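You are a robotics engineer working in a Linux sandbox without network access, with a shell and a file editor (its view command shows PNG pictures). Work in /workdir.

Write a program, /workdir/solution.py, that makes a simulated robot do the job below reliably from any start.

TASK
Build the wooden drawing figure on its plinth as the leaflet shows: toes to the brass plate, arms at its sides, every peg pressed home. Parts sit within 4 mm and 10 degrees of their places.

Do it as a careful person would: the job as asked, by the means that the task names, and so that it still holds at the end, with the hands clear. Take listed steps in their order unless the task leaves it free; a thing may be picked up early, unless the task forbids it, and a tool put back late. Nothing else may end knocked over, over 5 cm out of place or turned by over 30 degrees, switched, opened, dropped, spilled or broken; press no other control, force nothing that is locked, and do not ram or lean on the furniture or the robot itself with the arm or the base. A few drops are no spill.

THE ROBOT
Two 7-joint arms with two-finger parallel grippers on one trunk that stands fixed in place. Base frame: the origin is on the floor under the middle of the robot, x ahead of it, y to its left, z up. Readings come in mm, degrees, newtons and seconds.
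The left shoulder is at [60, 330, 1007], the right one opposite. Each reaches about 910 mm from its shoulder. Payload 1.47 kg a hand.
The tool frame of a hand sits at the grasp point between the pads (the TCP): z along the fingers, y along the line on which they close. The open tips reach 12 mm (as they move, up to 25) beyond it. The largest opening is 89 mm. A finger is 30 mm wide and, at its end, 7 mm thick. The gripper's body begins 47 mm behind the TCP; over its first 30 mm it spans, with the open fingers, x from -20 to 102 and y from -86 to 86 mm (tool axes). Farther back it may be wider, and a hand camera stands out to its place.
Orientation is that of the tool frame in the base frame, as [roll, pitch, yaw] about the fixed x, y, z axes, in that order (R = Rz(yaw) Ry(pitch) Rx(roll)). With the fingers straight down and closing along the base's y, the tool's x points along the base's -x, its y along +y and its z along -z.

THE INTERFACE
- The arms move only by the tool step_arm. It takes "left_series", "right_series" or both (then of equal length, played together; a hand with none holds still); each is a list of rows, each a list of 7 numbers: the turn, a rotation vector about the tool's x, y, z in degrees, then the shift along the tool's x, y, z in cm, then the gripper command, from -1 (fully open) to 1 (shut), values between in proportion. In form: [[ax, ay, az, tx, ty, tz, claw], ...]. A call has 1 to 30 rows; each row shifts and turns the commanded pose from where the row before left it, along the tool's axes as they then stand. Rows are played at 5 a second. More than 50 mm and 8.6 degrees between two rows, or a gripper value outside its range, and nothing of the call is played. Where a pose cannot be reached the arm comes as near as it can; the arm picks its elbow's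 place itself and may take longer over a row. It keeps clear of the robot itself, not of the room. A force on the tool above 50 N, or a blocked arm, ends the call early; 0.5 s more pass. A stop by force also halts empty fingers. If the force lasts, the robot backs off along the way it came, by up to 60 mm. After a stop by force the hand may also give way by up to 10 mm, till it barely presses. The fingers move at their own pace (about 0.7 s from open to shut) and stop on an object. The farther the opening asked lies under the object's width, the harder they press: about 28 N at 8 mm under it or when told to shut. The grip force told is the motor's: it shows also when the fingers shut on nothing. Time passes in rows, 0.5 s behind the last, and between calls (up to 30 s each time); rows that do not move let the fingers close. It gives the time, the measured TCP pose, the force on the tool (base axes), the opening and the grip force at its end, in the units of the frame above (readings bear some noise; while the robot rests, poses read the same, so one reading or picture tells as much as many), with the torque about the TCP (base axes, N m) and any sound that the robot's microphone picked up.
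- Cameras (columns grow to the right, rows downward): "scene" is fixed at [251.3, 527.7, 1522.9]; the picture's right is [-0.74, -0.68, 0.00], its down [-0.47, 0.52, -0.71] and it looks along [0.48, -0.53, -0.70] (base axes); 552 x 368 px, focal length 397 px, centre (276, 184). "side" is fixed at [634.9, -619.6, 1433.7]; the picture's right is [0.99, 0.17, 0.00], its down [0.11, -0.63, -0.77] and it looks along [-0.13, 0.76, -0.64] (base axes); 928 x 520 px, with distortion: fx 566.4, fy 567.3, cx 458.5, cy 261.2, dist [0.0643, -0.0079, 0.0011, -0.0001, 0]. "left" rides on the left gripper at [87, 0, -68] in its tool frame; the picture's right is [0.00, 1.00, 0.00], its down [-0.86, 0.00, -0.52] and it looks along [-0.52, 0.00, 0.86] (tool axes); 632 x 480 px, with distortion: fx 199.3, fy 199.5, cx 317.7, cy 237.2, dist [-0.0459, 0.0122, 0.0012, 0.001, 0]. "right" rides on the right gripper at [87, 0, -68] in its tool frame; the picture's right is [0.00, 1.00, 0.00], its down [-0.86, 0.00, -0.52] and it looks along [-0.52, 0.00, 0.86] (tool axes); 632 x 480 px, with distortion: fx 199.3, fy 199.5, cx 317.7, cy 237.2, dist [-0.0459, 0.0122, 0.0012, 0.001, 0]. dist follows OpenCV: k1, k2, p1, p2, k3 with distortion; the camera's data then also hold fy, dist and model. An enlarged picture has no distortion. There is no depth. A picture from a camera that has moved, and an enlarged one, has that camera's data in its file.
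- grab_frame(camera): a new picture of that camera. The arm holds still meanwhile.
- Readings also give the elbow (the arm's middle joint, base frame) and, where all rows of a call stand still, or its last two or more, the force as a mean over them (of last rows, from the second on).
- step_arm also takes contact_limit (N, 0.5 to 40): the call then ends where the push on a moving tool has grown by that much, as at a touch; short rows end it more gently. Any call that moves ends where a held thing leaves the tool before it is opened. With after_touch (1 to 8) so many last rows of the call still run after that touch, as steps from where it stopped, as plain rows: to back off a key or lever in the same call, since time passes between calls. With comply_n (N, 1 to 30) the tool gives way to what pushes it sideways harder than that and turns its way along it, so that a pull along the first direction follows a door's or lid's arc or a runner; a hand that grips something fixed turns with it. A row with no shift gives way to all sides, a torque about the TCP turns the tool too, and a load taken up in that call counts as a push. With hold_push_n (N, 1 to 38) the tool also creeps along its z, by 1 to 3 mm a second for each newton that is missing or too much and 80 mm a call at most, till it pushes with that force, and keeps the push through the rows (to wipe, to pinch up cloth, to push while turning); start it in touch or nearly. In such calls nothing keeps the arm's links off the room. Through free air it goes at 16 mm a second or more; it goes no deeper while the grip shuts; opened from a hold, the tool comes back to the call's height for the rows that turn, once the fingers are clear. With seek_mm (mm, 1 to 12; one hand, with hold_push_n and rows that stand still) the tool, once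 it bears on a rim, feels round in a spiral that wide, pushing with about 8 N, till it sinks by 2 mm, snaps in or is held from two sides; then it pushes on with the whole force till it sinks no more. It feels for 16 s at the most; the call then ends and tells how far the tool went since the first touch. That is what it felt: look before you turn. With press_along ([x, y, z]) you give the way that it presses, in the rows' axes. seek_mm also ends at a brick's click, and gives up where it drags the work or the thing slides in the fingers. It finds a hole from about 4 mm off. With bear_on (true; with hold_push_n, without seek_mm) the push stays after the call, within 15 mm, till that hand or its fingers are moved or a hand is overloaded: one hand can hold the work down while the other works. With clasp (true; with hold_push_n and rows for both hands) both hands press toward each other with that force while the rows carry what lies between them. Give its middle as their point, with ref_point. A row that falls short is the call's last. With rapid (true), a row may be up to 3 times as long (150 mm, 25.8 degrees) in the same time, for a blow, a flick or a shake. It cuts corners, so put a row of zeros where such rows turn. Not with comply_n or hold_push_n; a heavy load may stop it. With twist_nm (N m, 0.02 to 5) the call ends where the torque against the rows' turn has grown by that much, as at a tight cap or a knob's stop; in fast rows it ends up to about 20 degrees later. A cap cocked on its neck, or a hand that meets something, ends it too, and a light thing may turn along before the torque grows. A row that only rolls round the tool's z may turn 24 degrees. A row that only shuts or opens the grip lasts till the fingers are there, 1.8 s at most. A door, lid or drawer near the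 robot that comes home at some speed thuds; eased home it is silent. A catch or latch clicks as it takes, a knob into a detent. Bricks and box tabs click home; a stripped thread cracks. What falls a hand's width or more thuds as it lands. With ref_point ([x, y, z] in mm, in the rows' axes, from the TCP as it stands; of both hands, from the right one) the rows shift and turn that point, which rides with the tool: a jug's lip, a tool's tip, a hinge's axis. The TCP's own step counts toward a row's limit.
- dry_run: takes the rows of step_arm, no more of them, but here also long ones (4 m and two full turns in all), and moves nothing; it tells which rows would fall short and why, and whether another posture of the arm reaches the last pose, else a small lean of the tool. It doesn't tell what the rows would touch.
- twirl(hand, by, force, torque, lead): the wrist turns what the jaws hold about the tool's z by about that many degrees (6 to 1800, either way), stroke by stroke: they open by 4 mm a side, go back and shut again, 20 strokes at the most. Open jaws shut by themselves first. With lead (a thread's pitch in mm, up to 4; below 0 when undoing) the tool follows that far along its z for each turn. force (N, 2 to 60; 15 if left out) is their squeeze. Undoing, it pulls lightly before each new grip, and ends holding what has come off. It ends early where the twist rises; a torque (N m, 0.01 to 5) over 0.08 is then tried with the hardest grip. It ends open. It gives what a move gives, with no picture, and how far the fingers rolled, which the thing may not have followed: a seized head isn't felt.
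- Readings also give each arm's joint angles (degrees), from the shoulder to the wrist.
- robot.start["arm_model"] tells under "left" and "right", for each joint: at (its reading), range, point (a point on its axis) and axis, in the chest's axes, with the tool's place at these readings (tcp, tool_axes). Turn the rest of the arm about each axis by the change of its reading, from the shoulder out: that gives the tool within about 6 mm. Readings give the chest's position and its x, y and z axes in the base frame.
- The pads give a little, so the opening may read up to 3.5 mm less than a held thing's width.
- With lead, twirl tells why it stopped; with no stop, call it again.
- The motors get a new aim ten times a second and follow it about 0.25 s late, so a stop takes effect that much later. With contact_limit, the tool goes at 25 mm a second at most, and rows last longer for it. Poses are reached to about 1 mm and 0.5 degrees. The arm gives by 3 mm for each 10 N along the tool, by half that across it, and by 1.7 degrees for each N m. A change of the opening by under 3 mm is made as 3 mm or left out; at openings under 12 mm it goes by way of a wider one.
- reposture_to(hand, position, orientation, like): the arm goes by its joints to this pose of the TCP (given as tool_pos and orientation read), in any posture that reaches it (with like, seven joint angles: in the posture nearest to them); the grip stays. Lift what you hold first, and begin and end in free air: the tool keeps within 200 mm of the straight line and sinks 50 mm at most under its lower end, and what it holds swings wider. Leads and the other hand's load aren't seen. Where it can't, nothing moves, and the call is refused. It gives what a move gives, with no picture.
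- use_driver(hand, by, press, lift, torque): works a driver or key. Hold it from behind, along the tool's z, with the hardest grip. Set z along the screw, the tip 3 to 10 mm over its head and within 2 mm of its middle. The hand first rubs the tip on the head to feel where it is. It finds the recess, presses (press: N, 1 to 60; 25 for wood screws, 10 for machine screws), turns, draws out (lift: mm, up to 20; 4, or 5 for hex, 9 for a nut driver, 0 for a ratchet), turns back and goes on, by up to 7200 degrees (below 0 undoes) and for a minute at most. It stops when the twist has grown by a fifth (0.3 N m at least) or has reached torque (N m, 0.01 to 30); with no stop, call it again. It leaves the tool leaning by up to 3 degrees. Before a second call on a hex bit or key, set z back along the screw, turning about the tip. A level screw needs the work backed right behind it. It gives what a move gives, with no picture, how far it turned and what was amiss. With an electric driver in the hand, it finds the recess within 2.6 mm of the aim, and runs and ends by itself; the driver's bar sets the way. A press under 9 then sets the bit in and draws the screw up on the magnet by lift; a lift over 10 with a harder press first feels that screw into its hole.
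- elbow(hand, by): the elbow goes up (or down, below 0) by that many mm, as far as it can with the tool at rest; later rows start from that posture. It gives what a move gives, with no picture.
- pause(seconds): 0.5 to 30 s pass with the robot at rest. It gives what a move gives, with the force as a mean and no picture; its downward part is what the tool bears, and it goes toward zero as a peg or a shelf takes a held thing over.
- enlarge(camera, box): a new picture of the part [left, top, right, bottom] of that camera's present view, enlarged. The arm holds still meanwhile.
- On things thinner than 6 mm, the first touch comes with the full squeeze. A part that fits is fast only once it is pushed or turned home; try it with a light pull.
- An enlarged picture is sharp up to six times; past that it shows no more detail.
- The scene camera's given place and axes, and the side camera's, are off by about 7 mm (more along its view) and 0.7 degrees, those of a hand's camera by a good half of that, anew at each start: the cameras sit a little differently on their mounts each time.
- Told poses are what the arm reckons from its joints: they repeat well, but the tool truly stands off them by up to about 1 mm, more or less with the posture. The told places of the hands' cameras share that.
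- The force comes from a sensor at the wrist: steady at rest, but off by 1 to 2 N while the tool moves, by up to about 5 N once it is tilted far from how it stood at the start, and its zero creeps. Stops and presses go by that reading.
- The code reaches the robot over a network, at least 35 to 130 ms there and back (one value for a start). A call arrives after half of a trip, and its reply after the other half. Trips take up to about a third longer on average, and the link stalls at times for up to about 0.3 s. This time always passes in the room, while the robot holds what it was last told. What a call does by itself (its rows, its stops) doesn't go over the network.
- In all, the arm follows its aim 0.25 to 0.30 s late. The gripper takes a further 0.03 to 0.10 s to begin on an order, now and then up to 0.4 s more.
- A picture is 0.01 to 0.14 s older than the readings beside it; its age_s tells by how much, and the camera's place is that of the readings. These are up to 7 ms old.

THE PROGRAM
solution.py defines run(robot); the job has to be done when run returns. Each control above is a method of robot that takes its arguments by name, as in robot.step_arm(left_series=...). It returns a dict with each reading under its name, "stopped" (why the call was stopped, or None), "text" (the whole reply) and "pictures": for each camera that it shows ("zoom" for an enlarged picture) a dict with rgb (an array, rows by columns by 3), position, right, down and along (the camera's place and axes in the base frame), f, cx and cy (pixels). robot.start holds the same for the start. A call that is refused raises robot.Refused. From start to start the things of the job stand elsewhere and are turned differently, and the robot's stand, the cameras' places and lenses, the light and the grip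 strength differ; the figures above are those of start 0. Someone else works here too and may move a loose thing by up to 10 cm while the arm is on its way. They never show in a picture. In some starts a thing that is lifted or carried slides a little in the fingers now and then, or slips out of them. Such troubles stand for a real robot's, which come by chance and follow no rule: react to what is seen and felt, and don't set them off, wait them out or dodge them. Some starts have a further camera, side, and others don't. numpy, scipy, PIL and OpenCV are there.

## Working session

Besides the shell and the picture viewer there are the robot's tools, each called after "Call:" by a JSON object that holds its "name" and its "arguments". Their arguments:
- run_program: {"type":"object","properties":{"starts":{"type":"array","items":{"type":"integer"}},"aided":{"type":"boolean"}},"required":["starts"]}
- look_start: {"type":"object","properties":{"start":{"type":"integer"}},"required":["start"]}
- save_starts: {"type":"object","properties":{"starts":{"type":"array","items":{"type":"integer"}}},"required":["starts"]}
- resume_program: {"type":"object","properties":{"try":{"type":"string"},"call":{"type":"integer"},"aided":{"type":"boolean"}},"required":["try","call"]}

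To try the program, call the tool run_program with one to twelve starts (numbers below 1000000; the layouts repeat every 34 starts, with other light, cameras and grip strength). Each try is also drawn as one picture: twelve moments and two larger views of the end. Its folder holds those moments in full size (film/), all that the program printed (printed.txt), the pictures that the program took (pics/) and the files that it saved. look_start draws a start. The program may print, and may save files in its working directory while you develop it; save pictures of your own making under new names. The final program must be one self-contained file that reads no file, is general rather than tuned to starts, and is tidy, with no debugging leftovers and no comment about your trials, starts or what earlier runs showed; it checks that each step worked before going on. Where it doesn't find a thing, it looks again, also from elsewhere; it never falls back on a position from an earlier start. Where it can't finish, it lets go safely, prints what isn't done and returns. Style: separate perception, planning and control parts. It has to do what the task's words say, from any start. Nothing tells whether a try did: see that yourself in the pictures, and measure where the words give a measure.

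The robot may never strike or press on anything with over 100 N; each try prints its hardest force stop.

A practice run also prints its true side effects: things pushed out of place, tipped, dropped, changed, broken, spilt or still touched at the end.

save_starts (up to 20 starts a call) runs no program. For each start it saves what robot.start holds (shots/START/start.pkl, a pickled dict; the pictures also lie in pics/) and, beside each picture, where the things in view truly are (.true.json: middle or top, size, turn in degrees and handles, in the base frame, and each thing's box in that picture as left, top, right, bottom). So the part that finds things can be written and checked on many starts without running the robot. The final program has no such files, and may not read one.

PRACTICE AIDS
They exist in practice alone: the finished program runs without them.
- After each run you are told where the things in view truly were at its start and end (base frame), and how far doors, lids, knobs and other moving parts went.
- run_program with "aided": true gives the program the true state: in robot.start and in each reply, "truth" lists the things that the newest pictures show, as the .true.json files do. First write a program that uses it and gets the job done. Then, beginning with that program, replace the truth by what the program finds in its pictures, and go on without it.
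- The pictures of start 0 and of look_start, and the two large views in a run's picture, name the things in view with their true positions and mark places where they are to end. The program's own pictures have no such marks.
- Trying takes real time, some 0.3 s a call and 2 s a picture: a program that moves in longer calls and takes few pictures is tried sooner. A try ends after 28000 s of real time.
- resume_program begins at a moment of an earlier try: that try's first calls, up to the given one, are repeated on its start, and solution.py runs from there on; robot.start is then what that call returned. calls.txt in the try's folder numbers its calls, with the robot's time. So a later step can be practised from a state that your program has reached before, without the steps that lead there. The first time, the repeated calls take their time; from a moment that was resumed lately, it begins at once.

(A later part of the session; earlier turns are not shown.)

```bash
cd /workdir; cat src/40_view.py src/42_fit.py 
```

```text
# ======================================================================================================================
# PERCEPTION
# ======================================================================================================================

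@dataclass(eq=False)
class Thing:
    shape: Shape
    pose: np.ndarray
    base: object = None  # the thing that it is seated in
    seat: np.ndarray = None  # its pose there

    @property
    def middle(self):
        return place(self.pose, self.shape.middle)


@dataclass(eq=False)
class Mount:
    """How a camera really sits on its hand, as a correction to the place that is told."""
    correction: np.ndarray = field(default_factory=lambda: np.eye(4))


class View:
    """An enlarged, undistorted picture from a hand camera, with the grippers as they stood when it was taken."""

    def __init__(self, picture, mount, grippers):
        self.told = pose(np.stack([picture[axis] for axis in ("right", "down", "along")], 1), picture["position"])
        self.mount, self.grippers = mount, grippers
        self.correction = np.eye(4)  # for the error of the arm in this posture
        self.f, self.centre = float(picture["f"]), np.array([picture["cx"], picture["cy"]], float) - 0.5
        self.size = np.array(picture["rgb"].shape[1::-1])
        self.colours = tones(picture["rgb"])
        self.tensor = edge_tensor(self.colours)
        self.grain = float(np.sqrt(np.median(self.tensor[::4, ::4, 0] + self.tensor[::4, ::4, 2])))

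    @property
    def frame(self):
        return self.told @ self.mount.correction @ self.correction

    @property
    def eye(self):
        return self.frame[:3, 3]

    def project(self, points):
        local = place(inverse(self.frame), points)
        return self.centre + self.f * local[..., :2] / np.maximum(local[..., 2:], 1)

    def shows(self, points, border=4):
        pixels = self.project(points)
        return ((pixels > border) & (pixels < self.size - 1 - border)).all(-1)

    def scale(self, point):
        """Pixels for each mm at a point."""
        return self.f / max(place(inverse(self.frame), point)[2], 1)


def tones(rgb):
    """Lightness and two kinds of hue, on a logarithmic scale, so that differences don't depend on the light."""
    red, green, blue = cv2.split(np.log(rgb.astype(np.float32) + 20))
    return cv2.merge([(red + green + blue) / 3, red - blue, 2 * green - red - blue])


def edge_tensor(colours, blur=0.9):
    """The products xx, xy and yy of the picture's slopes, summed over its channels."""
    smooth = cv2.GaussianBlur(colours, (0, 0), blur)
    dx, dy = (cv2.Sobel(smooth, cv2.CV_32F, *order, scale=1 / 8) for order in ((1, 0), (0, 1)))
    return cv2.merge([cv2.transform(a * b, np.float32([[1, 1, 0.3]])) for a, b in ((dx, dx), (dx, dy), (dy, dy))])


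def edge_strength(tensor, nx, ny):
    """How clearly the picture shows an edge with a given normal."""
    xx, xy, yy = tensor[..., 0], tensor[..., 1], tensor[..., 2]
    across = np.maximum(xx * nx ** 2 + 2 * xy * nx * ny + yy * ny ** 2, 0)
    return np.maximum(np.sqrt(across) - np.sqrt(np.maximum(xx + yy - across, 0)), 0)


def sample(image, pixels):
    return cv2.remap(image, pixels.astype(np.float32), None, cv2.INTER_LINEAR, borderMode=cv2.BORDER_REPLICATE)


def hidden(points, eye, things, margin):
    """Which points have one of the things between them and the eye."""
    result = np.zeros(len(points), bool)
    for thing in things:
        back = inverse(thing.pose)
        origins, local_eye = place(back, points), place(back, eye)
        rays = unit(local_eye - origins)
        if not passes_near(origins, rays, thing.shape, margin).any():
            continue
        for hull in thing.shape.hulls:
            near = np.nonzero(passes_near(origins, rays, hull, margin) & ~result)[0]
            if len(near):
                entry, leave = hull.span(origins[near], rays[near], margin)
                distance = np.linalg.norm(local_eye - origins[near], axis=1)
                result[near] = (entry < leave) & (leave > 1 + 3 * max(margin, 0)) & (leave < distance)
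    return result


def passes_near(origins, rays, solid, margin):
    offsets = solid.middle - origins
    along = np.maximum(np.sum(offsets * rays, axis=1), 0)
    return np.sum(offsets ** 2, axis=1) - along ** 2 < (solid.radius + max(margin, 0)) ** 2


def outline(shape, eye, count, in_view=None):
    """Samples of the edges of a shape that show from an eye in its own frame: points, directions and their spacing."""
    rays = unit(eye - shape.points)
    a, b = np.sum(shape.face_a * rays, axis=1), np.sum(shape.face_b * rays, axis=1)
    rim = a * b < 0
    chosen = np.nonzero(rim | shape.creased & (np.minimum(a, b) > 0.2))[0]
    if in_view is not None:
        chosen = chosen[in_view(shape.points[chosen])]
    if len(chosen) < 6:
        return np.zeros((0, 3)), np.zeros((0, 3)), 1.0
    weights = shape.lengths[chosen] * np.linalg.norm(np.cross(shape.tangents[chosen], rays[chosen]), axis=1)
    total = np.cumsum(weights * np.where(rim[chosen] | shape.marked[chosen], 1, 0.6))
    count = int(min(count, total[-1] / 0.8 + 1))
    chosen = chosen[np.searchsorted(total, (np.arange(count) + 0.5) * total[-1] / count)]
    for n, hull in enumerate(shape.hulls):
        entry, leave = hull.span(shape.points[chosen], rays[chosen], 0.15)
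        chosen = chosen[(shape.owners[chosen] == n) | (entry >= leave) | (leave < 0.6)]
    round_rim = unit(np.cross(shape.face_a[chosen] + shape.face_b[chosen], rays[chosen]))
    return shape.points[chosen], np.where(shape.creased[chosen, None], shape.tangents[chosen], round_rim), total[-1] / count


class Trace:
    """The edges of one thing that one view should show."""

    def __init__(self, thing, view, others, count=150):
        self.thing, self.view = thing, view
        points, tangents, self.spacing = outline(thing.shape, place(inverse(thing.pose), view.eye), count,
                                                 lambda points: view.shows(place(thing.pose, points)))
        world = place(thing.pose, points)
        keep = ~hidden(world, view.eye, [cover for cover in others if cover is not thing], 0.3)
        if thing.shape.name != "fingers":
            keep[keep] = ~hidden(world[keep], view.eye, view.grippers, 1.0)
        self.points, self.tangents = points[keep], tangents[keep]

    def __len__(self):
        return len(self.points)

    def search(self, reach):
        """For each sample: its normal in the picture, and the offset and clearness of the best edge within reach (px)."""
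        view, frame = self.view, self.thing.pose
        pixels = view.project(place(frame, self.points))
        along = unit(view.project(place(frame, self.points + 0.1 * self.tangents)) - pixels)
        normals = along[:, ::-1] * [1, -1]
        step = max(0.5, reach / 24)
        offsets = np.arange(-int(reach / step) - 1, int(reach / step) + 2) * step
        line = pixels[:, None] + offsets[:, None] * normals[:, None]
        tensor = sum(sample(view.tensor, line + side * along[:, None]) for side in (-1.2, 0, 1.2)) / 3
        strength = edge_strength(tensor, normals[:, :1], normals[:, 1:])
        before, middle, after = strength[:, :-2], strength[:, 1:-1], strength[:, 2:]
        clearness = np.where((middle >= before) & (middle > after), middle ** 2 / (middle ** 2 + (2 * view.grain) ** 2), 0)
        best = np.argmax(clearness * middle ** 0.3 * np.exp(-(offsets[1:-1] / reach) ** 2), axis=1)
        before, middle, after, clearness = (v[np.arange(len(best)), best] for v in (before, middle, after, clearness))
        fraction = np.clip(0.5 * (before - after) / np.minimum(before - 2 * middle + after, -1e-9), -0.5, 0.5)
        return normals, offsets[best + 1] + step * fraction, clearness

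    def equations(self, reach):
        """How the offsets change with the thing's and with the camera's pose; the offsets; their weights."""
        view, scale = self.view, self.view.scale(self.thing.middle)
        reach = max(reach * scale, 1.5)
        normals, offsets, clearness = self.search(reach)
        world = place(self.thing.pose, self.points)
        local = place(inverse(view.frame), world)
        slope = np.c_[normals, -np.sum(normals * local[:, :2], axis=1) / local[:, 2]] * view.f / local[:, 2:]
        pull = slope @ view.frame[:3, :3].T
        share = min(1, self.spacing / 3, 30 / len(self))  # neighbouring samples have much the same errors
        weights = share * clearness / (1 + (3 * offsets / reach) ** 2) / (0.4 ** 2 + (0.25 * scale) ** 2)
        return (np.c_[pull, np.cross(world - self.thing.middle, pull)], -np.c_[slope, np.cross(local, slope)],
                offsets, weights)

    def matches(self, tolerance):
        """For each sample, from 0 to 1, how well the picture bears it out."""
        tolerance = np.hypot(tolerance * self.view.scale(self.thing.middle), 0.7)
        _, offsets, clearness = self.search(1.6 * tolerance)
        return clearness * np.exp(-0.5 * (offsets / tolerance) ** 4)


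def traces(things, views, others, count=150):
    found = [Trace(thing, view, others, count) for thing in things for view in views
             if view.shows(thing.middle, -thing.shape.radius * view.scale(thing.middle))]
    return [trace for trace in found if len(trace) > 5]


def agreement(thing, views, others, tolerance=0.5):
    """The share of a thing's edges that the pictures bear out; things that hardly show get little."""
    found = [trace.matches(tolerance) for trace in traces([thing], views, others)]
    return float(sum(matches.sum() for matches in found) / (sum(map(len, found)) + 8))


@dataclass
class Tie:
    """What is known of a thing's pose beforehand: a pose on a parent (or in the room), and its play along own axes."""
    thing: Thing
    expected: np.ndarray
    play: tuple  # three lengths and three angles
    parent: Thing = None
    axes: np.ndarray = field(default_factory=lambda: np.eye(3))  # those of the play, in the expected frame

    def equations(self):
        expected = self.expected if self.parent is None else self.parent.pose @ self.expected
        at = self.thing.pose[:3, 3]
        error = np.r_[expected[:3, 3] - at, to_rotvec(expected[:3, :3] @ self.thing.pose[:3, :3].T)]
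        weigh = np.kron(np.eye(2), (expected[:3, :3] @ self.axes).T) / np.r_[self.play[:3], np.radians(self.play[3:])][:, None]
        blocks = [(self.thing, 1)] + ([] if self.parent is None else [(self.parent, -1)])
        return [(thing, sign * weigh @ carried(at - thing.middle)) for thing, sign in blocks], weigh @ error


def carried(lever):
    """How a shift and a turn of a body move a frame at the end of a lever."""
    result = np.eye(6)
    result[:3, 3:] = np.cross(lever, np.eye(3))
    return result


class Adjustment:
    """Moves things, and within their play the cameras, till the models' edges lie on the pictures' edges."""

    ARM_PLAY = np.r_[[1.0] * 3, np.radians([0.12] * 3)]
    MOUNT_PLAY = np.r_[[3.0] * 3, np.radians([0.35] * 3)]

    def __init__(self, things, views, others=(), ties=(), loose_views=(), landmarks=(), fingers=()):
        """Landmarks are matched but stay put. With fingers, each with its own view, the cameras' mounts are fitted too."""
        self.shown, self.views, self.fingers = [*things, *landmarks], list(views), list(fingers)
        self.covers = self.shown + [thing for thing in others if thing not in self.shown]
        self.things = [*things, *(tie.thing for tie, _ in fingers)]
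        self.ties = [*ties, *(tie for tie, _ in fingers)]
        self.cameras = [(view, self.ARM_PLAY) for view in loose_views] + [(view.mount, self.MOUNT_PLAY) for _, view in fingers]
        unknowns = self.things + [camera for camera, _ in self.cameras]
        self.columns = {unknown: slice(6 * n, 6 * n + 6) for n, unknown in enumerate(unknowns)}
        self.size = 6 * len(unknowns)

    def run(self, reaches=(3, 2, 1.5, 1, 0.8, 0.8), count=150):
        for n, reach in enumerate(reaches):
            if n % 3 == 0:
                found = traces(self.shown, self.views, self.covers, count)
                found += [Trace(tie.thing, view, [], 300) for tie, view in self.fingers]
            self._step(found, reach)
        return self

    def _step(self, found, reach):
        self.matrix, self.vector = np.zeros((self.size, self.size)), np.zeros(self.size)
        for trace in found:
            by_thing, by_camera, offsets, weights = trace.equations(reach)
            root = np.sqrt(weights)[:, None]
            self._add([(trace.thing, by_thing * root), (trace.view, by_camera * root),
                       (trace.view.mount, by_camera * root)], offsets * root[:, 0])
        for tie in self.ties:
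            self._add(*tie.equations())
        for camera, play in self.cameras:
            self._add([(camera, np.diag(1 / play))], -np.r_[camera.correction[:3, 3], to_rotvec(camera.correction[:3, :3])] / play)
        for thing in self.things:
            self._add([(thing, np.diag([1, 1, 1] + [thing.shape.radius] * 3) / 4)], np.zeros(6))
        change = np.linalg.solve(self.matrix, self.vector)
        for thing in self.things:
            shift, spin = np.split(change[self.columns[thing]], 2)
            rotation = from_rotvec(spin) @ thing.pose[:3, :3]
            thing.pose = pose(rotation, thing.middle + shift - rotation @ thing.shape.middle)
        for camera, _ in self.cameras:
            shift, spin = np.split(change[self.columns[camera]], 2)
            camera.correction = camera.correction @ pose(from_rotvec(spin), shift)

    def _add(self, blocks, errors):
        blocks = [(self.columns[unknown], block) for unknown, block in blocks if unknown in self.columns]
        for rows, a in blocks:
            self.vector[rows] += a.T @ errors
            for columns, b in blocks:
                self.matrix[rows, columns] += a.T @ b
```

```bash
cd /workdir; cat src/44_search.py src/46_scene.py
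```

```text
class Ground:
    """Several views laid onto level planes, with their tones taken relative to those of the table."""

    CORNER, CELL, SIZE = np.array([340.0, -680.0]), 2.0, (320, 680)
    HEIGHTS = TABLE + np.array([9, 15, 23, 33, 45])

    def __init__(self, views):
        self.views = views
        self.cells = self.CORNER + self.CELL * np.moveaxis(np.indices(self.SIZE), 0, -1)
        points = self._plane(TABLE)[::4, ::4]
        self.table_tones = []
        for view in views:
            colours = sample(view.colours, view.project(points))[view.shows(points)]
            self.table_tones.append(np.median(colours[colours[:, 1] >= np.percentile(colours[:, 1], 65)], axis=0))

    def _plane(self, z):
        return np.dstack([self.cells, np.full(self.SIZE, z)])

    def _layers(self, images, z):
        points = self._plane(z)
        layers = np.array([sample(image, view.project(points)) for view, image in zip(self.views, images)])
        layers[~np.array([view.shows(points, 1) for view in self.views])] = np.nan
        return layers

    def tones(self, z):
        """The median over the views; black where none shows the place."""
        layers = np.sort(self._layers([view.colours - tone for view, tone in zip(self.views, self.table_tones)], z), axis=0)
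        counts = np.isfinite(layers).sum(0, keepdims=True)
        return np.nan_to_num(np.take_along_axis(layers, np.maximum(counts - 1, 0) // 2, 0)[0], nan=-2)

    def rectangles(self, feature, half_x, half_y, headings, count):
        """The best places for a rectangle that is full of a feature while its surroundings are not."""
        feature, cell = cv2.resize(feature, None, fx=0.5, fy=0.5, interpolation=cv2.INTER_AREA), 2 * self.CELL
        reach = int((np.hypot(half_x, half_y) + 30) / cell)
        offsets = cell * np.moveaxis(np.mgrid[-reach:reach + 1, -reach:reach + 1], 0, -1)
        scores = []
        for angle in headings:
            outside = (np.abs(offsets @ turn(Z, angle)[:2, :2]) - (half_x, half_y)).max(-1)
            inner, ring = np.clip(0.5 - outside / cell, 0, 1), np.clip(2.5 - np.abs(outside - 9) / cell, 0, 1)
            scores.append(cv2.filter2D(feature, -1, inner / inner.sum() - ring / ring.sum()))
        scores, middles = np.array(scores), self.cells[::2, ::2] + self.CELL / 2
        for _ in range(count):
            n, row, column = np.unravel_index(np.argmax(scores), scores.shape)
            yield pose(turn(Z, headings[n]), [*middles[row, column], TABLE])
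            scores[:, np.linalg.norm(middles - middles[row, column], axis=-1) < 0.9 * (half_x + half_y)] = -1

    def lightness(self, known):
        """For each of several heights, how much lighter than the table the wood is there, leaving out what is known."""
        images = []
        for view, tone in zip(self.views, self.table_tones):
            light, hue, green = cv2.split(view.colours - np.float32(tone))
            wooden = (np.abs(green) < 0.3) & (light > -0.6) & ((hue > -0.5 * tone[1]) | (light > 0.1))
            weight = cv2.GaussianBlur(np.float32(wooden), (0, 0), 25) + 0.05
            image = np.where(wooden, light - cv2.GaussianBlur(light * wooden, (0, 0), 25) / weight, -0.15)
            image = np.clip(image, -0.3, 0.3).astype(np.float32)
            for thing in known + view.grippers:
                for hull in thing.shape.hulls[(1 + (thing.shape is PLINTH)) * (thing.shape in BASES):]:
                    corners = place(thing.pose, hull.corners)
                    if place(inverse(view.frame), corners)[:, 2].min() > 20:
                        cv2.fillConvexPoly(image, cv2.convexHull(np.int32(view.project(corners))), np.nan)
            images.append(image)
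        layers = [self._layers(images, z) for z in self.HEIGHTS]
        return [(np.nansum(layer, 0) - 0.02) / (np.isfinite(layer).sum(0) + 0.7) for layer in layers]

    def blobs(self, lightness, width):
        """The middles of light patches of about a given width, the clearest first."""
        sigma = 0.3 * width / self.CELL
        response = np.array([cv2.GaussianBlur(layer, (0, 0), sigma) - cv2.GaussianBlur(layer, (0, 0), 2 * sigma)
                             for layer in lightness], np.float32)
        best = response.max(0)
        size = 2 * int(0.3 * width / self.CELL) + 1
        rows, columns = np.nonzero((best == cv2.dilate(best, np.ones((size, size), np.uint8))) & (best > 0.01))
        points = np.c_[self.cells[rows, columns], self.HEIGHTS[response.argmax(0)[rows, columns]] - 5]
        return points[np.argsort(-best[rows, columns])]


def spread_directions(count):
    n = np.arange(count) + 0.5
    z, angle = 1 - 2 * n / count, n * np.pi * (3 - np.sqrt(5))
    return np.c_[np.sqrt(1 - z ** 2) * np.cos(angle), np.sqrt(1 - z ** 2) * np.sin(angle), z]


class Templates:
    """The outlines of one shape from all sides, to find it near a place however it is turned."""

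    POINTS, BINS, WINDOW = 40, 12, 8

    def __init__(self, shape):
        self.shape, self.cell = shape, max(1.2, shape.radius / 15)
        self.directions = spread_directions(300)
        self.points, self.tangents = np.zeros((2, len(self.directions), self.POINTS, 3))
        for n, direction in enumerate(self.directions):
            points, tangents, _ = outline(shape, shape.middle + 1000 * direction, 150)
            chosen = np.linspace(0, len(points) - 1, self.POINTS).astype(int)
            self.points[n], self.tangents[n] = points[chosen] - shape.middle, tangents[chosen]
        spins = np.radians(np.arange(0, 360 / shape.symmetry, 15) if shape.symmetry else [0])
        axes = np.array([turn_onto(Z, axis) for axis in spread_directions(220 if shape.symmetry else 400)])
        self.rotations = (axes[:, None] @ about(2, spins)).reshape(-1, 3, 3)
        self.rest = -(self.rotations[:, 2] @ (shape.corners - shape.middle).T).min(1)

    @classmethod
    @functools.cache
    def of(cls, shape):
        return cls(shape)

    def _responses(self, view, centre, axes, known):
        """For each direction, how clearly an edge shows in each cell of a small map around a place."""
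        half = int(self.shape.radius / self.cell) + self.WINDOW + 2
        size, fine = 2 * half + 1, 2 * int(np.ceil(view.scale(centre) * self.cell / 2))

        def grid(factor):
            steps = ((np.arange(size * factor) + 0.5) / factor - 0.5 - half) * self.cell
            return centre + steps[:, None, None] * axes[1] + steps[:, None] * axes[0]

        colours = cv2.resize(sample(view.colours, view.project(grid(fine))), (2 * size,) * 2, interpolation=cv2.INTER_AREA)
        tensor = edge_tensor(colours - cv2.GaussianBlur(colours, (0, 0), 2.5), 0.7)
        cells = grid(1).reshape(-1, 3)
        unseen = hidden(cells + 6 * axes[2], view.eye, known + view.grippers, 1.0) | ~view.shows(cells)
        responses = []
        for angle in np.arange(self.BINS) * np.pi / self.BINS:
            strength = cv2.dilate(edge_strength(tensor, np.cos(angle), np.sin(angle)), np.ones((2, 2), np.uint8))[1::2, 1::2]
            responses.append(np.where(unseen.reshape(size, size), 0.3, strength ** 2 / (strength ** 2 + 0.02 ** 2)))
        return np.uint8(255 * np.array(responses)), half

    def _scores(self, view, centre, known):
        """For each rotation and each shift across the line of sight, how well the outline matches."""
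        sight = unit(view.eye - centre)
        axes = turn_onto(Z, sight).T
        responses, half = self._responses(view, centre, axes, known)
        nearest = np.argmax(sight @ self.rotations @ self.directions.T, axis=1)
        onto = np.swapaxes(axes[:2] @ self.rotations, 1, 2)
        cells = np.round(self.points[nearest] @ onto / self.cell).astype(int) + half - self.WINDOW
        along = self.tangents[nearest] @ onto
        bins = np.round(np.arctan2(along[..., 0], -along[..., 1]) / np.pi * self.BINS).astype(int) % self.BINS
        windows = np.lib.stride_tricks.sliding_window_view(responses, (2 * self.WINDOW + 1,) * 2, (1, 2))
        scores = np.zeros((len(cells), *windows.shape[-2:]), np.uint16)
        for n in range(self.POINTS):
            scores += windows[bins[:, n], cells[:, n, 1], cells[:, n, 0]]
        return scores / np.float32(255 * self.POINTS), axes

    def guesses(self, centre, views, known, count):
        """The likeliest poses near a place, all different, each with its score."""
        maps = [self._scores(view, centre, known) for view in views]
        promising = np.argsort(-sum(scores.max((1, 2)) for scores, _ in maps))[:200]
        shifts = np.moveaxis(np.mgrid[-7:8, -7:8, -4:5], 0, -1).reshape(-1, 3)
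        total = 0
        for scores, axes in maps:
            columns, rows = np.clip(np.round(axes[:2] @ shifts.T).astype(int) + self.WINDOW, 0, 2 * self.WINDOW)
            total = total + scores[promising][:, rows, columns] / len(maps)
        middles = centre + shifts * self.cell
        total[middles[:, 2] < TABLE + self.rest[promising, None] - 2 * self.cell] = 0
        found = []
        for n in np.argsort(-total.max(1)):
            rotation, middle = self.rotations[promising[n]], middles[np.argmax(total[n])]
            frame = pose(rotation, middle - rotation @ self.shape.middle)
            if all(unlike(self.shape, frame, taken)[1] > 28 for _, taken in found):
                found.append((float(total[n].max()), frame))
            if len(found) == count:
                break
        return found


def likenesses(shape, frame, near):
    """The poses in which a shape looks as it does in a given one; of a round shape's, the nearest to another pose."""
    if shape.symmetry:
        return [frame @ pose(turn(Z, 360 * n / shape.symmetry)) for n in range(shape.symmetry)]
    return [pose(turn_onto(near[:3, 2], frame[:3, 2]) @ near[:3, :3], frame[:3, 3])]


def unlike(shape, a, b):
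    """How far a shape's middle is shifted, and by what angle it is turned, between two poses."""
    return (np.linalg.norm(place(a, shape.middle) - place(b, shape.middle)),
            min(apart(like, b)[1] for like in likenesses(shape, a, b)))


def best_views(point, views, known, count):
    """The views that show a place largest, with nothing known in the way."""
    probes = point + 8 * np.array([X, -X, Y, -Y, Z])
    shares = [(view.shows(probes, 10) & ~hidden(probes, view.eye, known + view.grippers, 0)).mean() for view in views]
    ranked = sorted(zip(shares, views), key=lambda pair: -pair[0] * pair[1].scale(point))
    return [view for share, view in ranked if share > 0.5][:count]


def match_near(shape, centre, views, known, tries=5):
    """The pose near a place in which a shape best fits the views, as a thing, with its agreement."""
    views = best_views(centre, views, known, 5)
    best = 0.0, None
    if not views:
        return best
    guesses = Templates.of(shape).guesses(centre, views[:4], known, tries)
    for score, frame in guesses:
        if score > max(0.45, 0.88 * guesses[0][0]):
            thing = Thing(shape, frame)
            Adjustment([thing], views, known).run((3, 3, 2.5, 2, 2, 1.5, 1.2, 1, 1), 80)
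            best = max(best, (agreement(thing, views, known, 0.6), thing), key=lambda pair: pair[0])
    return best


def tie_of(thing):
    """What is known of a thing's pose from the way in which it stands."""
    if thing.shape in BASES or thing.shape is LEAFLET:
        return Tie(thing, seat(*thing.pose[:2, 3], TABLE, heading(thing.pose)), (30, 30, 0.2, 0.05, 0.05, 20))
    if thing.base is None:
        return Tie(thing, thing.pose.copy(), (3, 3, 3, 6, 6, 6))
    play = 0.4 + 0.003 * thing.seat[2, 3] if thing.shape.pegs else 3
    return Tie(thing, thing.seat, (play, play, 0.6, 1.2, 1.2, 10 if thing.shape.symmetry else 0.2), thing.base)


def settle(things, views, others=(), reaches=(3, 2, 1.5, 1, 0.8, 0.8), **freedoms):
    return Adjustment(things, views, others, [tie_of(thing) for thing in things], **freedoms).run(reaches)


def recheck(part, views, others):
    """Refits a loose part close to where it was seen before, and gives its agreement."""
    tilt = 3 if part.base is None else 1
    tie = Tie(part, part.pose.copy(), (2.5, 2.5, 0.6, tilt, tilt, 6), axes=part.pose[:3, :3].T)
    Adjustment([part], views, others, [tie]).run((4, 3, 2, 1.5, 1, 0.8))
    return agreement(part, views, others, 0.6)


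def fit_held(part, tool, views, others, landmarks=()):
    """Refits a part in the fingers, where it may have slid, and gives its agreement in the view that shows it worst.

    The first view sets the frame. One view alone hardly tells how far off the part is, so that stays as expected."""
    sight, corrections = unit(part.middle - place(tool, EYE)), [view.correction for view in views]
    axes = np.stack([np.cross(tool[:3, 1], sight), tool[:3, 1], sight], 1)

    def fit(frame, slide, reaches):
        for view, correction in zip(views, corrections):
            view.correction = correction
        trial = Thing(part.shape, frame)
        play = slide * np.array([1, 0.3, 1 if len(views) > 1 else 0.15, 1, 2, 1])
        tie = Tie(trial, frame.copy(), play, axes=frame[:3, :3].T @ axes)
        Adjustment([trial], views, others, [tie], views[1:], landmarks).run(reaches, 100)
        score = np.mean([agreement(trial, [view], others, 0.8) for view in views])
        return score, trial.pose, [view.correction for view in views]

    found = [fit(part.pose, 2, (4, 3, 2, 1.5, 1, 0.8))]
    if found[0][0] < 0.65:
        pinch = tool @ pose(None, 16 * Z)
        shifts = [0 * Z, -6 * Z] + [6 * Z, 6 * sight, -6 * sight] * (len(views) > 1)
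        for angle, shift in [(angle, 0 * Z) for angle in (-14, 14, -28, 28)] + [(0, shift) for shift in shifts]:
            moved = shifted(pinch @ pose(turn(Y, angle)) @ inverse(pinch) @ part.pose, shift)
            found.append(fit(moved, 5, (6, 5, 4, 3, 2, 1.5, 1, 0.8, 0.8)))
    _, part.pose, corrections = max(found, key=lambda trial: trial[0] + 0.07 * (trial is found[0]))
    for view, correction in zip(views, corrections):
        view.correction = correction
    return min((trace.matches(0.8).mean() for trace in traces([part], views, others) if len(trace) > 20), default=0.0)


def fit_figure(scene, views, carried=()):
    """Refits the figure, and parts that are carried over it, to close views. The first view sets the frame."""
    plinth, parts = scene.plinth, list(scene.figure.values())[1:]
    ties = [Tie(plinth, plinth.pose.copy(), (1.5, 1.5, 0.4, 0.05, 0.05, 1))] + [tie_of(part) for part in parts]
    ties += [Tie(part, part.pose.copy(), (1, 1, 1, 1.5, 1.5, 1.5)) for part in carried]
    Adjustment([plinth, *parts, *carried], views, scene.things(), ties, views[1:]).run((4, 3, 2.5, 2, 1.5, 1.2, 1, 0.8, 0.8))


def align(view, landmarks, others):
    """Fits a view to things whose places are known."""
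    Adjustment([], [view], others, loose_views=[view], landmarks=landmarks).run((5, 4, 3, 2.5, 2, 1.5))


def overlap(a, b):
    """How deeply two things reach into each other."""
    if np.linalg.norm(a.middle - b.middle) > a.shape.radius + b.shape.radius:
        return 0.0
    points = place(inverse(b.pose) @ a.pose, np.vstack([a.shape.skin[::3], a.shape.middle]))
    return max(hull.depth(points).max() for hull in b.shape.hulls)


class Scene:
    """All that is known to be on the table."""

    def __init__(self, plinth, boards, leaflet):
        self.plinth, self.boards, self.leaflet = plinth, boards, leaflet
        self.figure = {"plinth": plinth}  # the places of the figure that are filled
        self.loose = []

    def things(self, without=()):
        everything = [*self.figure.values(), *self.boards, *self.loose, self.leaflet]
        return [thing for thing in everything if thing is not None and thing not in without]

    def front(self):
        """The x from which on there is surely table: where the boards begin."""
        return float(np.mean([board.middle[0] for board in self.boards])) - 85

    def target(self, step):
        """Where the part of a step belongs: upright, facing as the plinth does, over the holes of its bearers."""
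        bearers = [self.figure[name] for name in step.bearers]
        frames = [bearer.pose if bearer is self.plinth else bearer.pose @ inverse(bearer.seat) for bearer in bearers]
        return pose((self.plinth.pose @ step.seat)[:3, :3], np.mean([place(frame, step.seat[:3, 3]) for frame in frames], 0))

    def missing(self):
        """The kinds of the parts that are neither built in nor seen, the largest first."""
        shapes = [step.shape for step in STEPS]
        for thing in self.things():
            if thing.shape in shapes:
                shapes.remove(thing.shape)
        return sorted(shapes, key=lambda shape: -shape.radius)


class Survey:
    """Reads a scene from pictures of the whole table."""

    ROUGH = (14, 10, 8, 6, 4, 3, 2, 2, 1.5)
    GREY, BROWN, PAPER = (-0.25, -0.49, -0.1), (-0.5, -0.02, -0.18), (0.2, -0.33, -0.09)  # tones, against the table's
    LIKELY, FOUND, SURE = 0.33, 0.42, 0.66  # agreements

    def __init__(self, views):
        self.views, self.ground = views, Ground(views)
        self.tones = self.ground.tones(TABLE + BOARD_TOP)

    def _like(self, tone):
        return np.exp(-0.5 * np.sum(((self.tones - tone) / (0.25, 0.15, 0.07)) ** 2, axis=-1))

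    def _best(self, shape, frames, others=()):
        """The best fitting of several guesses, with its agreement."""
        things = [Thing(shape, frame) for frame in frames]
        for thing in things:
            settle([thing], self.views, others, self.ROUGH)
        return max(((agreement(thing, self.views, others, 1.0), thing) for thing in things), key=lambda pair: pair[0])

    def fixtures(self, fingers):
        """The plinth, the boards and the leaflet. With views of the fingers, the cameras' mounts are fitted too."""
        slabs = [Thing(LEG_BOARD, frame) for frame in self.ground.rectangles(self._like(self.GREY), 85, 85, range(0, 90, 3), 2)]
        settle(slabs, self.views, reaches=self.ROUGH, fingers=fingers)
        turns = [pose(turn(Z, angle)) for angle in range(0, 360, 90)]
        racks = [max((Thing(TRUNK_BOARD, slab.pose @ quarter) for quarter in turns), key=self._rack_agreement) for slab in slabs]
        trunk = max(racks, key=self._rack_agreement)
        legs = max((Thing(LEG_BOARD, slabs[1 - racks.index(trunk)].pose @ quarter) for quarter in turns), key=self._filling)
        boards = [board for board in (legs, trunk) if agreement(board, self.views, [], 1.5) > 0.4]
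        score, plinth = self._best(PLINTH, map(self._toward_plate, self.ground.rectangles(
            self._like(self.BROWN), 60, 50, range(0, 180, 4), 2)), boards)
        if score < 0.4 or len(boards) < 2:
            return None
        strips = self.ground.rectangles(self._like(self.PAPER), 210, 20, range(-120, -58, 2), 3)
        _, leaflet = self._best(LEAFLET, [strip @ seat(x, 68, 0) for strip in strips for x in range(-45, 46, 18)], boards)
        return Scene(plinth, boards, leaflet)

    def _rack_agreement(self, board):
        arms = [Thing(shape, board.pose @ where) for shape, _, where in PACKING if shape is ARM]
        return agreement(board, self.views, arms, 2.0)

    def _filling(self, board):
        """How well the holes of a board and the parts that should stand in them show."""
        parts = [Thing(shape, board.pose @ where) for shape, base, where in PACKING if base is board.shape]
        return agreement(board, self.views, [], 1.2) + 0.1 * sum(agreement(part, self.views, [], 1.5) for part in parts)

    def _toward_plate(self, frame):
        """Of the plinth's two ways round, that with the light brass plate at its front."""
        def brassiness(candidate):
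            plate = place(candidate, [(x, y, 0) for x in range(-18, 19, 3) for y in (-45, -42, -39)])
            tones = sample(self.tones, (plate[None, :, 1::-1] - Ground.CORNER[::-1]) / Ground.CELL)[0]
            return np.mean(tones @ [1, 0.5, 1])

        return max((frame, frame @ pose(turn(Z, 180))), key=brassiness)

    def seated(self, shape, base, where, known):
        """The part in a seat, if the pictures show it there."""
        views = best_views(place(base.pose @ where, shape.middle), self.views, [], 6)
        swings = (0, -25, 25, -50, 50) if shape is ARM or shape is FOOT or shape is CHEST else (0,)
        for swing in swings:
            part = Thing(shape, base.pose @ where @ seat(0, 0, 0, swing), base, where @ seat(0, 0, 0, swing))
            settle([part], views, known, (3, 2, 1.5, 1.5, 1, 1))
            distance, angle = apart(part.pose, base.pose @ part.seat)
            score = agreement(part, views, known, 0.8)
            if score > self.FOUND and distance < 6 and lean(part.pose) < 6:
                part.seat = inverse(base.pose) @ seat(*place(base.pose, where[:3, 3]), heading(part.pose))
                return part
        return None

    def known_parts(self, scene, before, pressed):
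        """Enters the parts that stand in the figure or on the boards, and those that still lie where they did before."""
        for step in STEPS:
            if step.name in pressed:
                scene.figure[step.name] = Thing(step.shape, scene.plinth.pose @ step.seat, scene.plinth, step.seat)
            elif before is not None and pressed.issuperset(step.bearers):
                part = self.seated(step.shape, scene.plinth, step.seat, scene.things())
                scene.figure.update({step.name: part} if part else {})
        for part in before.loose if before else ():
            if part.base is None and recheck(Thing(part.shape, part.pose), self.views, scene.things()) > self.FOUND:
                scene.loose.append(part)
        for shape, base_shape, where in PACKING:
            if shape in scene.missing():
                board = next(board for board in scene.boards if board.shape is base_shape)
                scene.loose += filter(None, [self.seated(shape, board, where, scene.things())])

    def strays(self, scene, depth):
        """Guesses at the parts that lie about, the best first, from so many light patches for each kind."""
        lightness = self.ground.lightness(scene.things())
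        known, wanted, guesses = scene.things(), scene.missing(), []
        for shape in dict.fromkeys(wanted):
            blobs = (blob for blob in self.ground.blobs(lightness, shape.girth) if not covered(blob, known))
            for blob in itertools.islice(blobs, depth):
                score, part = match_near(shape, blob, self.views, known) if shape in wanted else (0, None)
                if score > self.LIKELY and all(overlap(part, thing) < 4 for thing in known):
                    guesses.append((score, part))
                    if score > self.SURE:
                        known.append(part)
                        wanted.remove(shape)
        distinct = []
        for _, part in sorted(guesses, key=lambda guess: -guess[0]):
            if all(overlap(part, taken) < 4 for taken in distinct):
                distinct.append(part)
        return distinct


def covered(point, things):
    return any(hull.depth(place(inverse(thing.pose), point)) > 0 for thing in things for hull in thing.shape.hulls)
```

```bash
cd /workdir; cat src/60_space.py src/80_hand.py src/85_rig.py
```

```text
# ======================================================================================================================
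# PLANNING
# ======================================================================================================================

# What may stand on the table before it has been seen.
UNSEEN = [Thing(Shape("unseen", [block(300, half_y, 0, height)], spacing=100), seat(x + 300, y, TABLE))
          for x, y, half_y, height in ((400, 0, 500, 100), (520, 0, 500, 180), (780, 200, 300, 270))]


class Relief:
    """The height of all that stands on the table, seen from above in cells of 1 mm."""

    CORNER, SIZE, COARSE = np.array([200, -700]), (850, 1400), 5

    def __init__(self, things):
        self.heights = np.full(self.SIZE, TABLE, np.float32)
        self.heights[970 - self.CORNER[0]:] = 1010  # the furniture behind the table
        self._grown = {}
        for thing in things:
            for hull in thing.shape.hulls:
                self._add(hull, thing.pose)

    def _add(self, hull, frame):
        corners = place(frame, hull.corners)[:, :2] - self.CORNER
        low = np.clip(corners.min(0).astype(int) - 1, 0, self.SIZE)
        high = np.clip(corners.max(0).astype(int) + 3, 0, self.SIZE)
        cells = np.stack(np.meshgrid(*map(np.arange, low, high), indexing="ij"), -1) + self.CORNER
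        origins = place(inverse(frame), np.dstack([cells, np.zeros(cells.shape[:2])]))
        bottom, top = hull.span(origins, frame[2, :3], 0.2)
        window = self.heights[low[0]:high[0], low[1]:high[1]]
        np.maximum(window, np.where(top > bottom, top, 0), out=window, casting="unsafe")

    def headroom(self, points, margin):
        """How high each point is over all that lies within a margin beside it."""
        cell = 1 if margin < 10 else self.COARSE
        if margin not in self._grown:
            pooled = cv2.dilate(self.heights, np.ones((cell, cell), np.uint8))[::cell, ::cell]
            offsets = np.arange(-int(margin / cell), int(margin / cell) + 1) * cell
            self._grown[margin] = cv2.dilate(pooled, (np.hypot(*np.meshgrid(offsets, offsets)) <= margin).astype(np.uint8))
        heights = self._grown[margin]
        rows, columns = (np.clip((points[..., n] - self.CORNER[n]) / cell + 0.5, 0, heights.shape[n] - 1).astype(np.int32)
                         for n in (0, 1))
        return points[..., 2] - heights[rows, columns]


def awkwardness(side, joints):
    """A cost for postures: low for a high elbow and for joints that are far from their ends."""
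    linkage = LINKAGES[side]
    elbow = linkage.links(joints)[4]
    return ((1300 - elbow[..., 2]) / 120 + (joints[..., 0] / 110) ** 2 + (joints[..., 2] / 90) ** 2
            + 0.4 * (joints[..., 4] / 90) ** 2 + (np.maximum(0, 40 - linkage.slack(joints)) / 14) ** 2
            + (np.maximum(0, 58 - joints[..., 3]) / 12) ** 2 + (np.maximum(0, joints[..., 5] - 110) / 12) ** 2)


class Space:
    """Where one arm is free to be, given the things on the table, the other arm and what the hand carries."""

    BERTH = 22  # kept around the hand on its way through the air
    GAP = 25  # kept to the other arm
    POST = np.array([30.0, 0.0])

    def __init__(self, side, relief, other_joints=None, opening=FULL_OPENING, load=None):
        self.side, self.linkage, self.relief = side, LINKAGES[side], relief
        self.other_balls = None if other_joints is None else LINKAGES[other(side)].balls(other_joints)
        self.hand = np.concatenate([Gripper.at(opening).coarse] + ([] if load is None else [load]))
        self.gap = self.GAP

    def arm_clear(self, joints):
        """Whether the links keep off the room, the other arm and each other."""
        balls, radii = self.linkage.balls(joints), Linkage.RADII
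        links, sizes = balls[..., 3:10, :], radii[3:10]
        clear = ((self.relief.headroom(links, 60) > sizes + 8) & (self.relief.headroom(links, 85) > sizes / 2)).all(-1)
        clear &= (np.linalg.norm(balls[..., 2:, :2] - self.POST, axis=-1) > radii[2:] + 70).all(-1)
        clear &= (gaps(balls[..., 8:, :], radii[8:], balls[..., :4, :], radii[:4]) > 0).all((-1, -2))
        clear &= (gaps(balls[..., 11:, :], radii[11:], balls[..., 4:7, :], radii[4:7]) > 0).all((-1, -2))
        if self.other_balls is not None:
            clear &= (gaps(balls, radii, self.other_balls, radii) > self.gap).all((-1, -2))
        return clear

    def rise_needed(self, tool):
        """How far the hand has to go up from a pose to be in free air."""
        return max(0.0, self.BERTH + 3 - self.relief.headroom(place(tool, self.hand), self.BERTH + 5).min())

    def clear(self, joints):
        *_, tool, _, _, tcp = self.linkage.links(joints)
        points = tcp[..., None, :] + self.hand @ np.swapaxes(tool, -1, -2)
        return self.arm_clear(joints) & (self.relief.headroom(points, self.BERTH).min(-1) > self.BERTH - 5)

    def within_reach(self, target):
        return np.linalg.norm(place(target, -Linkage.HAND[2] * Z) - self.linkage.shoulder) < 720

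    def effort(self, target):
        """The cost of the best posture for a tool pose; infinite where there is none."""
        joints = self.linkage.postures(target, step=7.0) if self.within_reach(target) else []
        return awkwardness(self.side, joints[self.arm_clear(joints)]).min(initial=np.inf) if len(joints) else np.inf

    def posture(self, target, near=None, rise=0.0):
        """The best posture for a tool pose, as it stands a given height over the pose, and its cost."""
        joints = self.linkage.postures(target)
        joints = joints[self.arm_clear(joints)]
        costs = awkwardness(self.side, joints)
        if near is not None:
            costs = costs + (((joints - near) / [90, 90, 90, 120, 150, 150, 200]) ** 2).sum(-1)
        for n in np.argsort(costs)[:6:2]:
            above = self.linkage.follow(joints[n], shifted(target, rise * Z)) if rise else joints[n]
            if above is not None and self.arm_clear(above) and np.abs(above - joints[n]).max() < 30 + rise / 3:
                return above, costs[n]
        return None, np.inf

    def passable(self, a, b):
        count = int(np.abs((b - a) * [1, 1, 1, 1, 0.6, 0.6, 0.3]).max() / 1.5) + 2
        return self.clear(np.linspace(a, b, count + 1)[1:-1]).all()

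    def route(self, start, goal, random):
        """Postures to pass through on straight lines in joint space; None where no way is found."""
        if self.passable(start, goal):
            return [goal]
        trees = [[start]], [[goal]]
        for attempt in range(600):
            grown, far = trees[attempt % 2], trees[1 - attempt % 2]
            branch = grown[random.integers(len(grown)) if attempt > 40 else 0]
            if attempt % 4 < 2:
                shift = random.normal(0, 50, 3) + (-40, 0, 90)
                node = self.linkage.follow(branch[-1], shifted(self.linkage.tool(branch[-1]), shift))
            else:
                node = branch[-1] + (far[0][0] - branch[-1]) * random.uniform(0, 0.6) + random.normal(0, 15, 7)
            if node is None or self.linkage.slack(node) < 8 or not self.clear(node) or not self.passable(branch[-1], node):
                continue
            grown.append(branch + [node])
            for twig in (far[0], far[-1]):
                if self.passable(node, twig[-1]):
                    path = grown[-1] + twig[::-1]
                    return self._straightened(path[::-1] if attempt % 2 else path)
        return None

    def _straightened(self, path):
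        result, here = [], 0
        while here < len(path) - 1:
            here = next(n for n in range(len(path) - 1, here, -1) if n == here + 1 or self.passable(path[here], path[n]))
            result.append(path[here])
        return result


def gaps(a, a_radii, b, b_radii):
    return np.linalg.norm(a[..., :, None, :] - b[..., None, :, :], axis=-1) - a_radii[:, None] - b_radii


# ======================================================================================================================
# CONTROL
# ======================================================================================================================

class Setback(Exception):
    """A step did not go as planned; the job looks again and tries anew."""


class Link:
    """The calls to the robot, with the newest readings and a count of the snaps heard."""

    def __init__(self, robot):
        self.robot = robot
        self.readings = dict(robot.start)
        self.snaps = 0

    def call(self, name, **arguments):
        reply = getattr(self.robot, name)(**arguments)
        self.readings.update(reply)
        self.snaps += sum(line.count("snap") for line in reply["text"].splitlines() if line.startswith("heard"))
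        return reply


class Hand:
    """One arm with its gripper. Rows are relative, so the pose last commanded is kept here."""

    def __init__(self, link, side):
        self.link, self.side, self.linkage = link, side, LINKAGES[side]
        self.aim = self.tool
        self.claw = 1 - 2 * min(self.opening / FULL_OPENING, 1)
        self.shape = None  # of the part in the fingers
        self.hold = None  # how it is held

    def _reading(self, name):
        return np.array(self.link.readings[f"{self.side}_{name}"], float)

    @property
    def tool(self):
        roll, pitch, yaw = self._reading("orientation")
        return pose(turn(Z, yaw) @ turn(Y, pitch) @ turn(X, roll), self._reading("tool_pos"))

    @property
    def eye(self):
        return place(self.tool, EYE)

    @property
    def joints(self):
        return self._reading("joint angles")

    @property
    def opening(self):
        return float(self._reading("opening"))

    @property
    def force(self):
        return self._reading("ft_force")

    @property
    def part(self):
        """The part in the fingers, where it is now."""
        return Thing(self.shape, self.tool @ inverse(self.hold.tool))

    def holds(self, width):
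        return width - 5 < self.opening < width + 2.5

    def _play(self, rows, **options):
        rows = [[float(value) for value in (*row, self.claw)] for row in rows]
        return self.link.call("step_arm", **{f"{self.side}_series": rows}, **options)["stopped"]

    def rest(self, rows=1):
        self._play([np.zeros(6)] * rows)

    def grip(self, opening):
        self.claw = float(np.clip(1 - 2 * opening / FULL_OPENING, -1, 1))
        self.rest()

    def glide(self, target, step=25.0, **options):
        """Moves the aim on a straight line, by at most so many mm a row. Gives the reason if the arm was stopped."""
        start = self.aim
        spin, shift = to_rotvec(start[:3, :3].T @ target[:3, :3]), target[:3, 3] - start[:3, 3]
        count = int(max(np.linalg.norm(shift) / step, np.degrees(np.linalg.norm(spin)) / 4)) + 1
        rows = [np.r_[np.degrees(spin), (start[:3, :3] @ from_rotvec(spin * n / count)).T @ shift / 10] / count
                for n in range(count)] + [np.zeros(6)]
        for first in range(0, len(rows), 30):
            stopped = self._play(rows[first:first + 30], **options)
            if stopped:
                self.rest(2)
                self.aim = self.tool
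                return stopped
        self.aim = target
        return None

    def move(self, target, step=25.0, **options):
        """Goes straight to a pose through free air, and checks that it got there."""
        stopped = self.glide(target, step, **options)
        distance, angle = apart(self.tool, target)
        if stopped or distance > 3 or angle > 2:
            self.aim = self.tool
            raise Setback(f"the {self.side} hand was held up: {stopped or 'out of reach'}")

    def creep(self, target, limit=4.0, step=4.0):
        """Goes slowly toward a pose, allowing for the way the arm now stands off its aim, and stops at a touch."""
        offset = np.clip(self.aim[:3, 3] - self.tool[:3, 3], -1.5, 1.5)
        return self.glide(shifted(target, offset), step, contact_limit=limit)

    def press(self, at, unloaded, limit, deepest):
        """Pushes straight down on a point, harder and harder till a snap is heard. Tells whether there was one.

        The arm gives under the load, so its aim is set ahead by that much and the tool stays over the point."""
        path, snaps, lever = self.tool, self.link.snaps, at - self.tool[:3, 3]
        for _ in range(24):
            force = self.force - unloaded
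            if self.link.snaps > snaps or force[2] > limit or self.tool[2, 3] < deepest:
                break
            touching = force[2] > 1.2
            path[:3, 3] = np.r_[path[:2, 3] + 0.15 * force[:2] * touching, self.tool[2, 3] - 1.6 * (not touching)]
            shift, spin = self.linkage.give(self.joints, (force[2] + 3) * touching * Z, self.tool[:3, 3] + lever)
            if self.glide(pose(from_rotvec(-spin) @ path[:3, :3], path[:3, 3] - shift)):
                break
        path[2, 3] = self.tool[2, 3]
        self.glide(path, 4)
        return self.link.snaps > snaps

    def swing(self, joints):
        """Goes to a posture on a straight line in joint space, in stages short enough to stay on that line."""
        start = self.joints
        count = int(np.abs((joints - start) / [60, 50, 70, 60, 110, 70, 200]).max()) + 1
        for stage in np.linspace(start, joints, count + 1)[1:]:
            try:
                self._reposture(stage)
            except self.link.robot.Refused:
                here = self.joints
                for posture in np.linspace(here, stage, int(np.abs(stage - here).max() / 12) + 2)[1:]:
                    self.move(self.linkage.tool(posture))

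    def _reposture(self, joints):
        target = self.linkage.tool(joints)
        r = target[:3, :3]
        pitch = np.arctan2(-r[2, 0], np.hypot(r[0, 0], r[1, 0]))
        angles = np.degrees([np.arctan2(r[2, 1], r[2, 2]), pitch, np.arctan2(r[1, 0], r[0, 0])])
        stopped = self.link.call("reposture_to", hand=self.side, position=target[:3, 3].tolist(),
                                 orientation=angles.tolist(), like=joints.tolist())["stopped"]
        self.aim = target
        if stopped or apart(self.tool, target)[0] > 5:
            self.rest(2)
            self.aim = self.tool
            raise Setback(f"the {self.side} arm was held up: {stopped}")



class Rig:
    """Both arms with their cameras: travels through free air and takes pictures."""

    # For the left camera, and mirrored for the right one: the eye, what it looks at, and which way is up.
    TOUR = np.array([((400, 70, 1060), (630, 200, 750), Z), ((670, 60, 1085), (620, 70, 750), -Y),
                     ((640, 320, 1085), (615, 260, 750), X), ((430, 420, 1060), (620, 170, 750), Z)])
    MIRRORS = {"left": np.array([1, 1, 1]), "right": np.array([1, -1, 1])}

    def __init__(self, robot):
        self.link = Link(robot)
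        self.hands = {side: Hand(self.link, side) for side in SIDES}
        self.mounts = {side: Mount() for side in SIDES}
        self.lenses = {side: {key: robot.start["pictures"][side][key] for key in ("f", "cx", "cy")} for side in SIDES}
        self.relief = Relief(UNSEEN)
        self.random = np.random.default_rng(0)

    def space(self, side, alone=False):
        hand, partner = self.hands[side], self.hands[other(side)]
        load = place(inverse(hand.hold.tool), hand.shape.skin[::12]) if hand.shape else None
        space = Space(side, self.relief, None if alone else partner.joints, hand.opening, load)
        if not alone:
            present = gaps(hand.linkage.balls(hand.joints), Linkage.RADII, space.other_balls, Linkage.RADII).min()
            space.gap = min(space.gap, present - 3)
        return space

    def withdraw(self, side):
        """Lifts a hand straight up into free air."""
        hand = self.hands[side]
        rise = self.space(side).rise_needed(hand.aim)
        if rise > 1:
            hand.move(shifted(hand.aim, rise * Z))

    def park(self, side):
        hand, parked = self.hands[side], pose(DOWN @ turn(Y, 20), self.MIRRORS[side] * (350, 380, 1100))
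        if apart(hand.tool, parked)[0] > 10:
            self.travel(side, self.space(side, alone=True).posture(parked)[0], make_way=False)

    def travel(self, side, joints, make_way=True, beyond=()):
        """Goes through free air to a posture. The other arm makes way, also for the postures that are to follow."""
        if joints is None:
            raise Setback(f"the {side} arm has no posture for its next place")
        hand = self.hands[side]
        self.withdraw(side)
        if make_way:
            space = self.space(side)
            space.gap = Space.GAP
            if not space.arm_clear(np.vstack([np.linspace(hand.joints, joints, 30)[1:], *beyond])).all():
                self.park(other(side))
        route = self.space(side).route(hand.joints, joints, self.random)
        if route is None:
            raise Setback(f"the {side} arm found no free way")
        for posture in route:
            hand.swing(posture)

    def come_over(self, side, tool, least=0.0):
        """Brings a hand into free air straight over a pose, in a posture from which it can go down to it."""
        hand, space = self.hands[side], self.space(side, alone=True)
        joints, _ = space.posture(tool, hand.joints, max(space.rise_needed(tool), least))
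        below = None if joints is None else hand.linkage.follow(joints, tool)
        self.travel(side, joints, beyond=[] if below is None else [below])

    def observe(self, side, probes, covers, elevations, other_eyes=()):
        """Takes a camera to where it sees some points well. Tells whether there is such a place."""
        space = self.space(side)
        space.gap = Space.GAP + 15
        partner = self.hands[other(side)]
        covers = covers + [Thing(Gripper.at(partner.opening), partner.tool)]
        joints = viewpoint(space, self.hands[side].joints, probes, covers, elevations, other_eyes)
        if joints is None:
            return False
        self.travel(side, joints, make_way=False)
        self.hands[side].rest()
        return True

    def sees(self, side, point):
        """Whether a point is near a camera and well within its picture."""
        right, down, along = EYE_AXES @ (place(inverse(self.hands[side].tool), point) - EYE)
        return along < 400 and abs(right) < 0.8 * along and abs(down) < 0.9 * along

    def picture(self, side, centre, span):
        """An enlarged picture that is so many mm high around a point."""
        lens = self.lenses[side]
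        right, down, along = EYE_AXES @ (place(inverse(self.hands[side].tool), centre) - EYE)
        pixel = np.array([lens["cx"], lens["cy"]]) + lens["f"] * np.array([right, down]) / along
        return self._enlarged(side, pixel, 480 * along / (lens["f"] * span))

    def _enlarged(self, side, pixel, zoom):
        size = np.array([632, 480])
        half = size / 2 / np.clip(zoom, 1.2, 6)
        pixel = np.clip(pixel, half, size - half)
        reply = self.link.call("enlarge", camera=side, box=np.r_[pixel - half, pixel + half].tolist())
        grippers = [Thing(Gripper.at(hand.opening), hand.tool) for hand in self.hands.values()]
        return View(reply["pictures"]["zoom"], self.mounts[side], grippers)

    def fingers(self, side):
        """A hand's fingers and a view of them, which shows how the camera sits, though hardly how far off."""
        hand = self.hands[side]
        hand.grip(40)
        view = self._enlarged(side, (self.lenses[side]["cx"], 300), 3)
        plates = Thing(finger_plates(hand.opening), hand.tool)
        return Tie(plates, hand.tool, (0.3, 0.3, 3, 0.1, 0.1, 0.1), axes=turn_onto(Z, 20 * Z - EYE)), view

    def tour(self, spread):
        """Views of the whole table, from places that stray from the usual ones by about a spread."""
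        views = []
        for side in SIDES:
            self.park(other(side))
            for eye, target, up in self.TOUR * self.MIRRORS[side]:
                eye = eye + spread * self.random.uniform(-1, 1, 3)
                space = self.space(side)
                for drawn in (0, 0.15, 0.3, 0.45):
                    tool = camera_pose(eye + drawn * (space.linkage.shoulder - eye) * (1, 1, 0), target, up)
                    rise = space.rise_needed(tool)
                    tool = camera_pose(place(tool, EYE) + 1.3 * rise * Z, target, up)
                    joints = None if space.rise_needed(tool) else space.posture(tool, self.hands[side].joints)[0]
                    if joints is not None:
                        self.travel(side, joints)
                        self.hands[side].rest()
                        views.append(self._enlarged(side, (self.lenses[side]["cx"], 172), 1.9))
                        break
        return views
```

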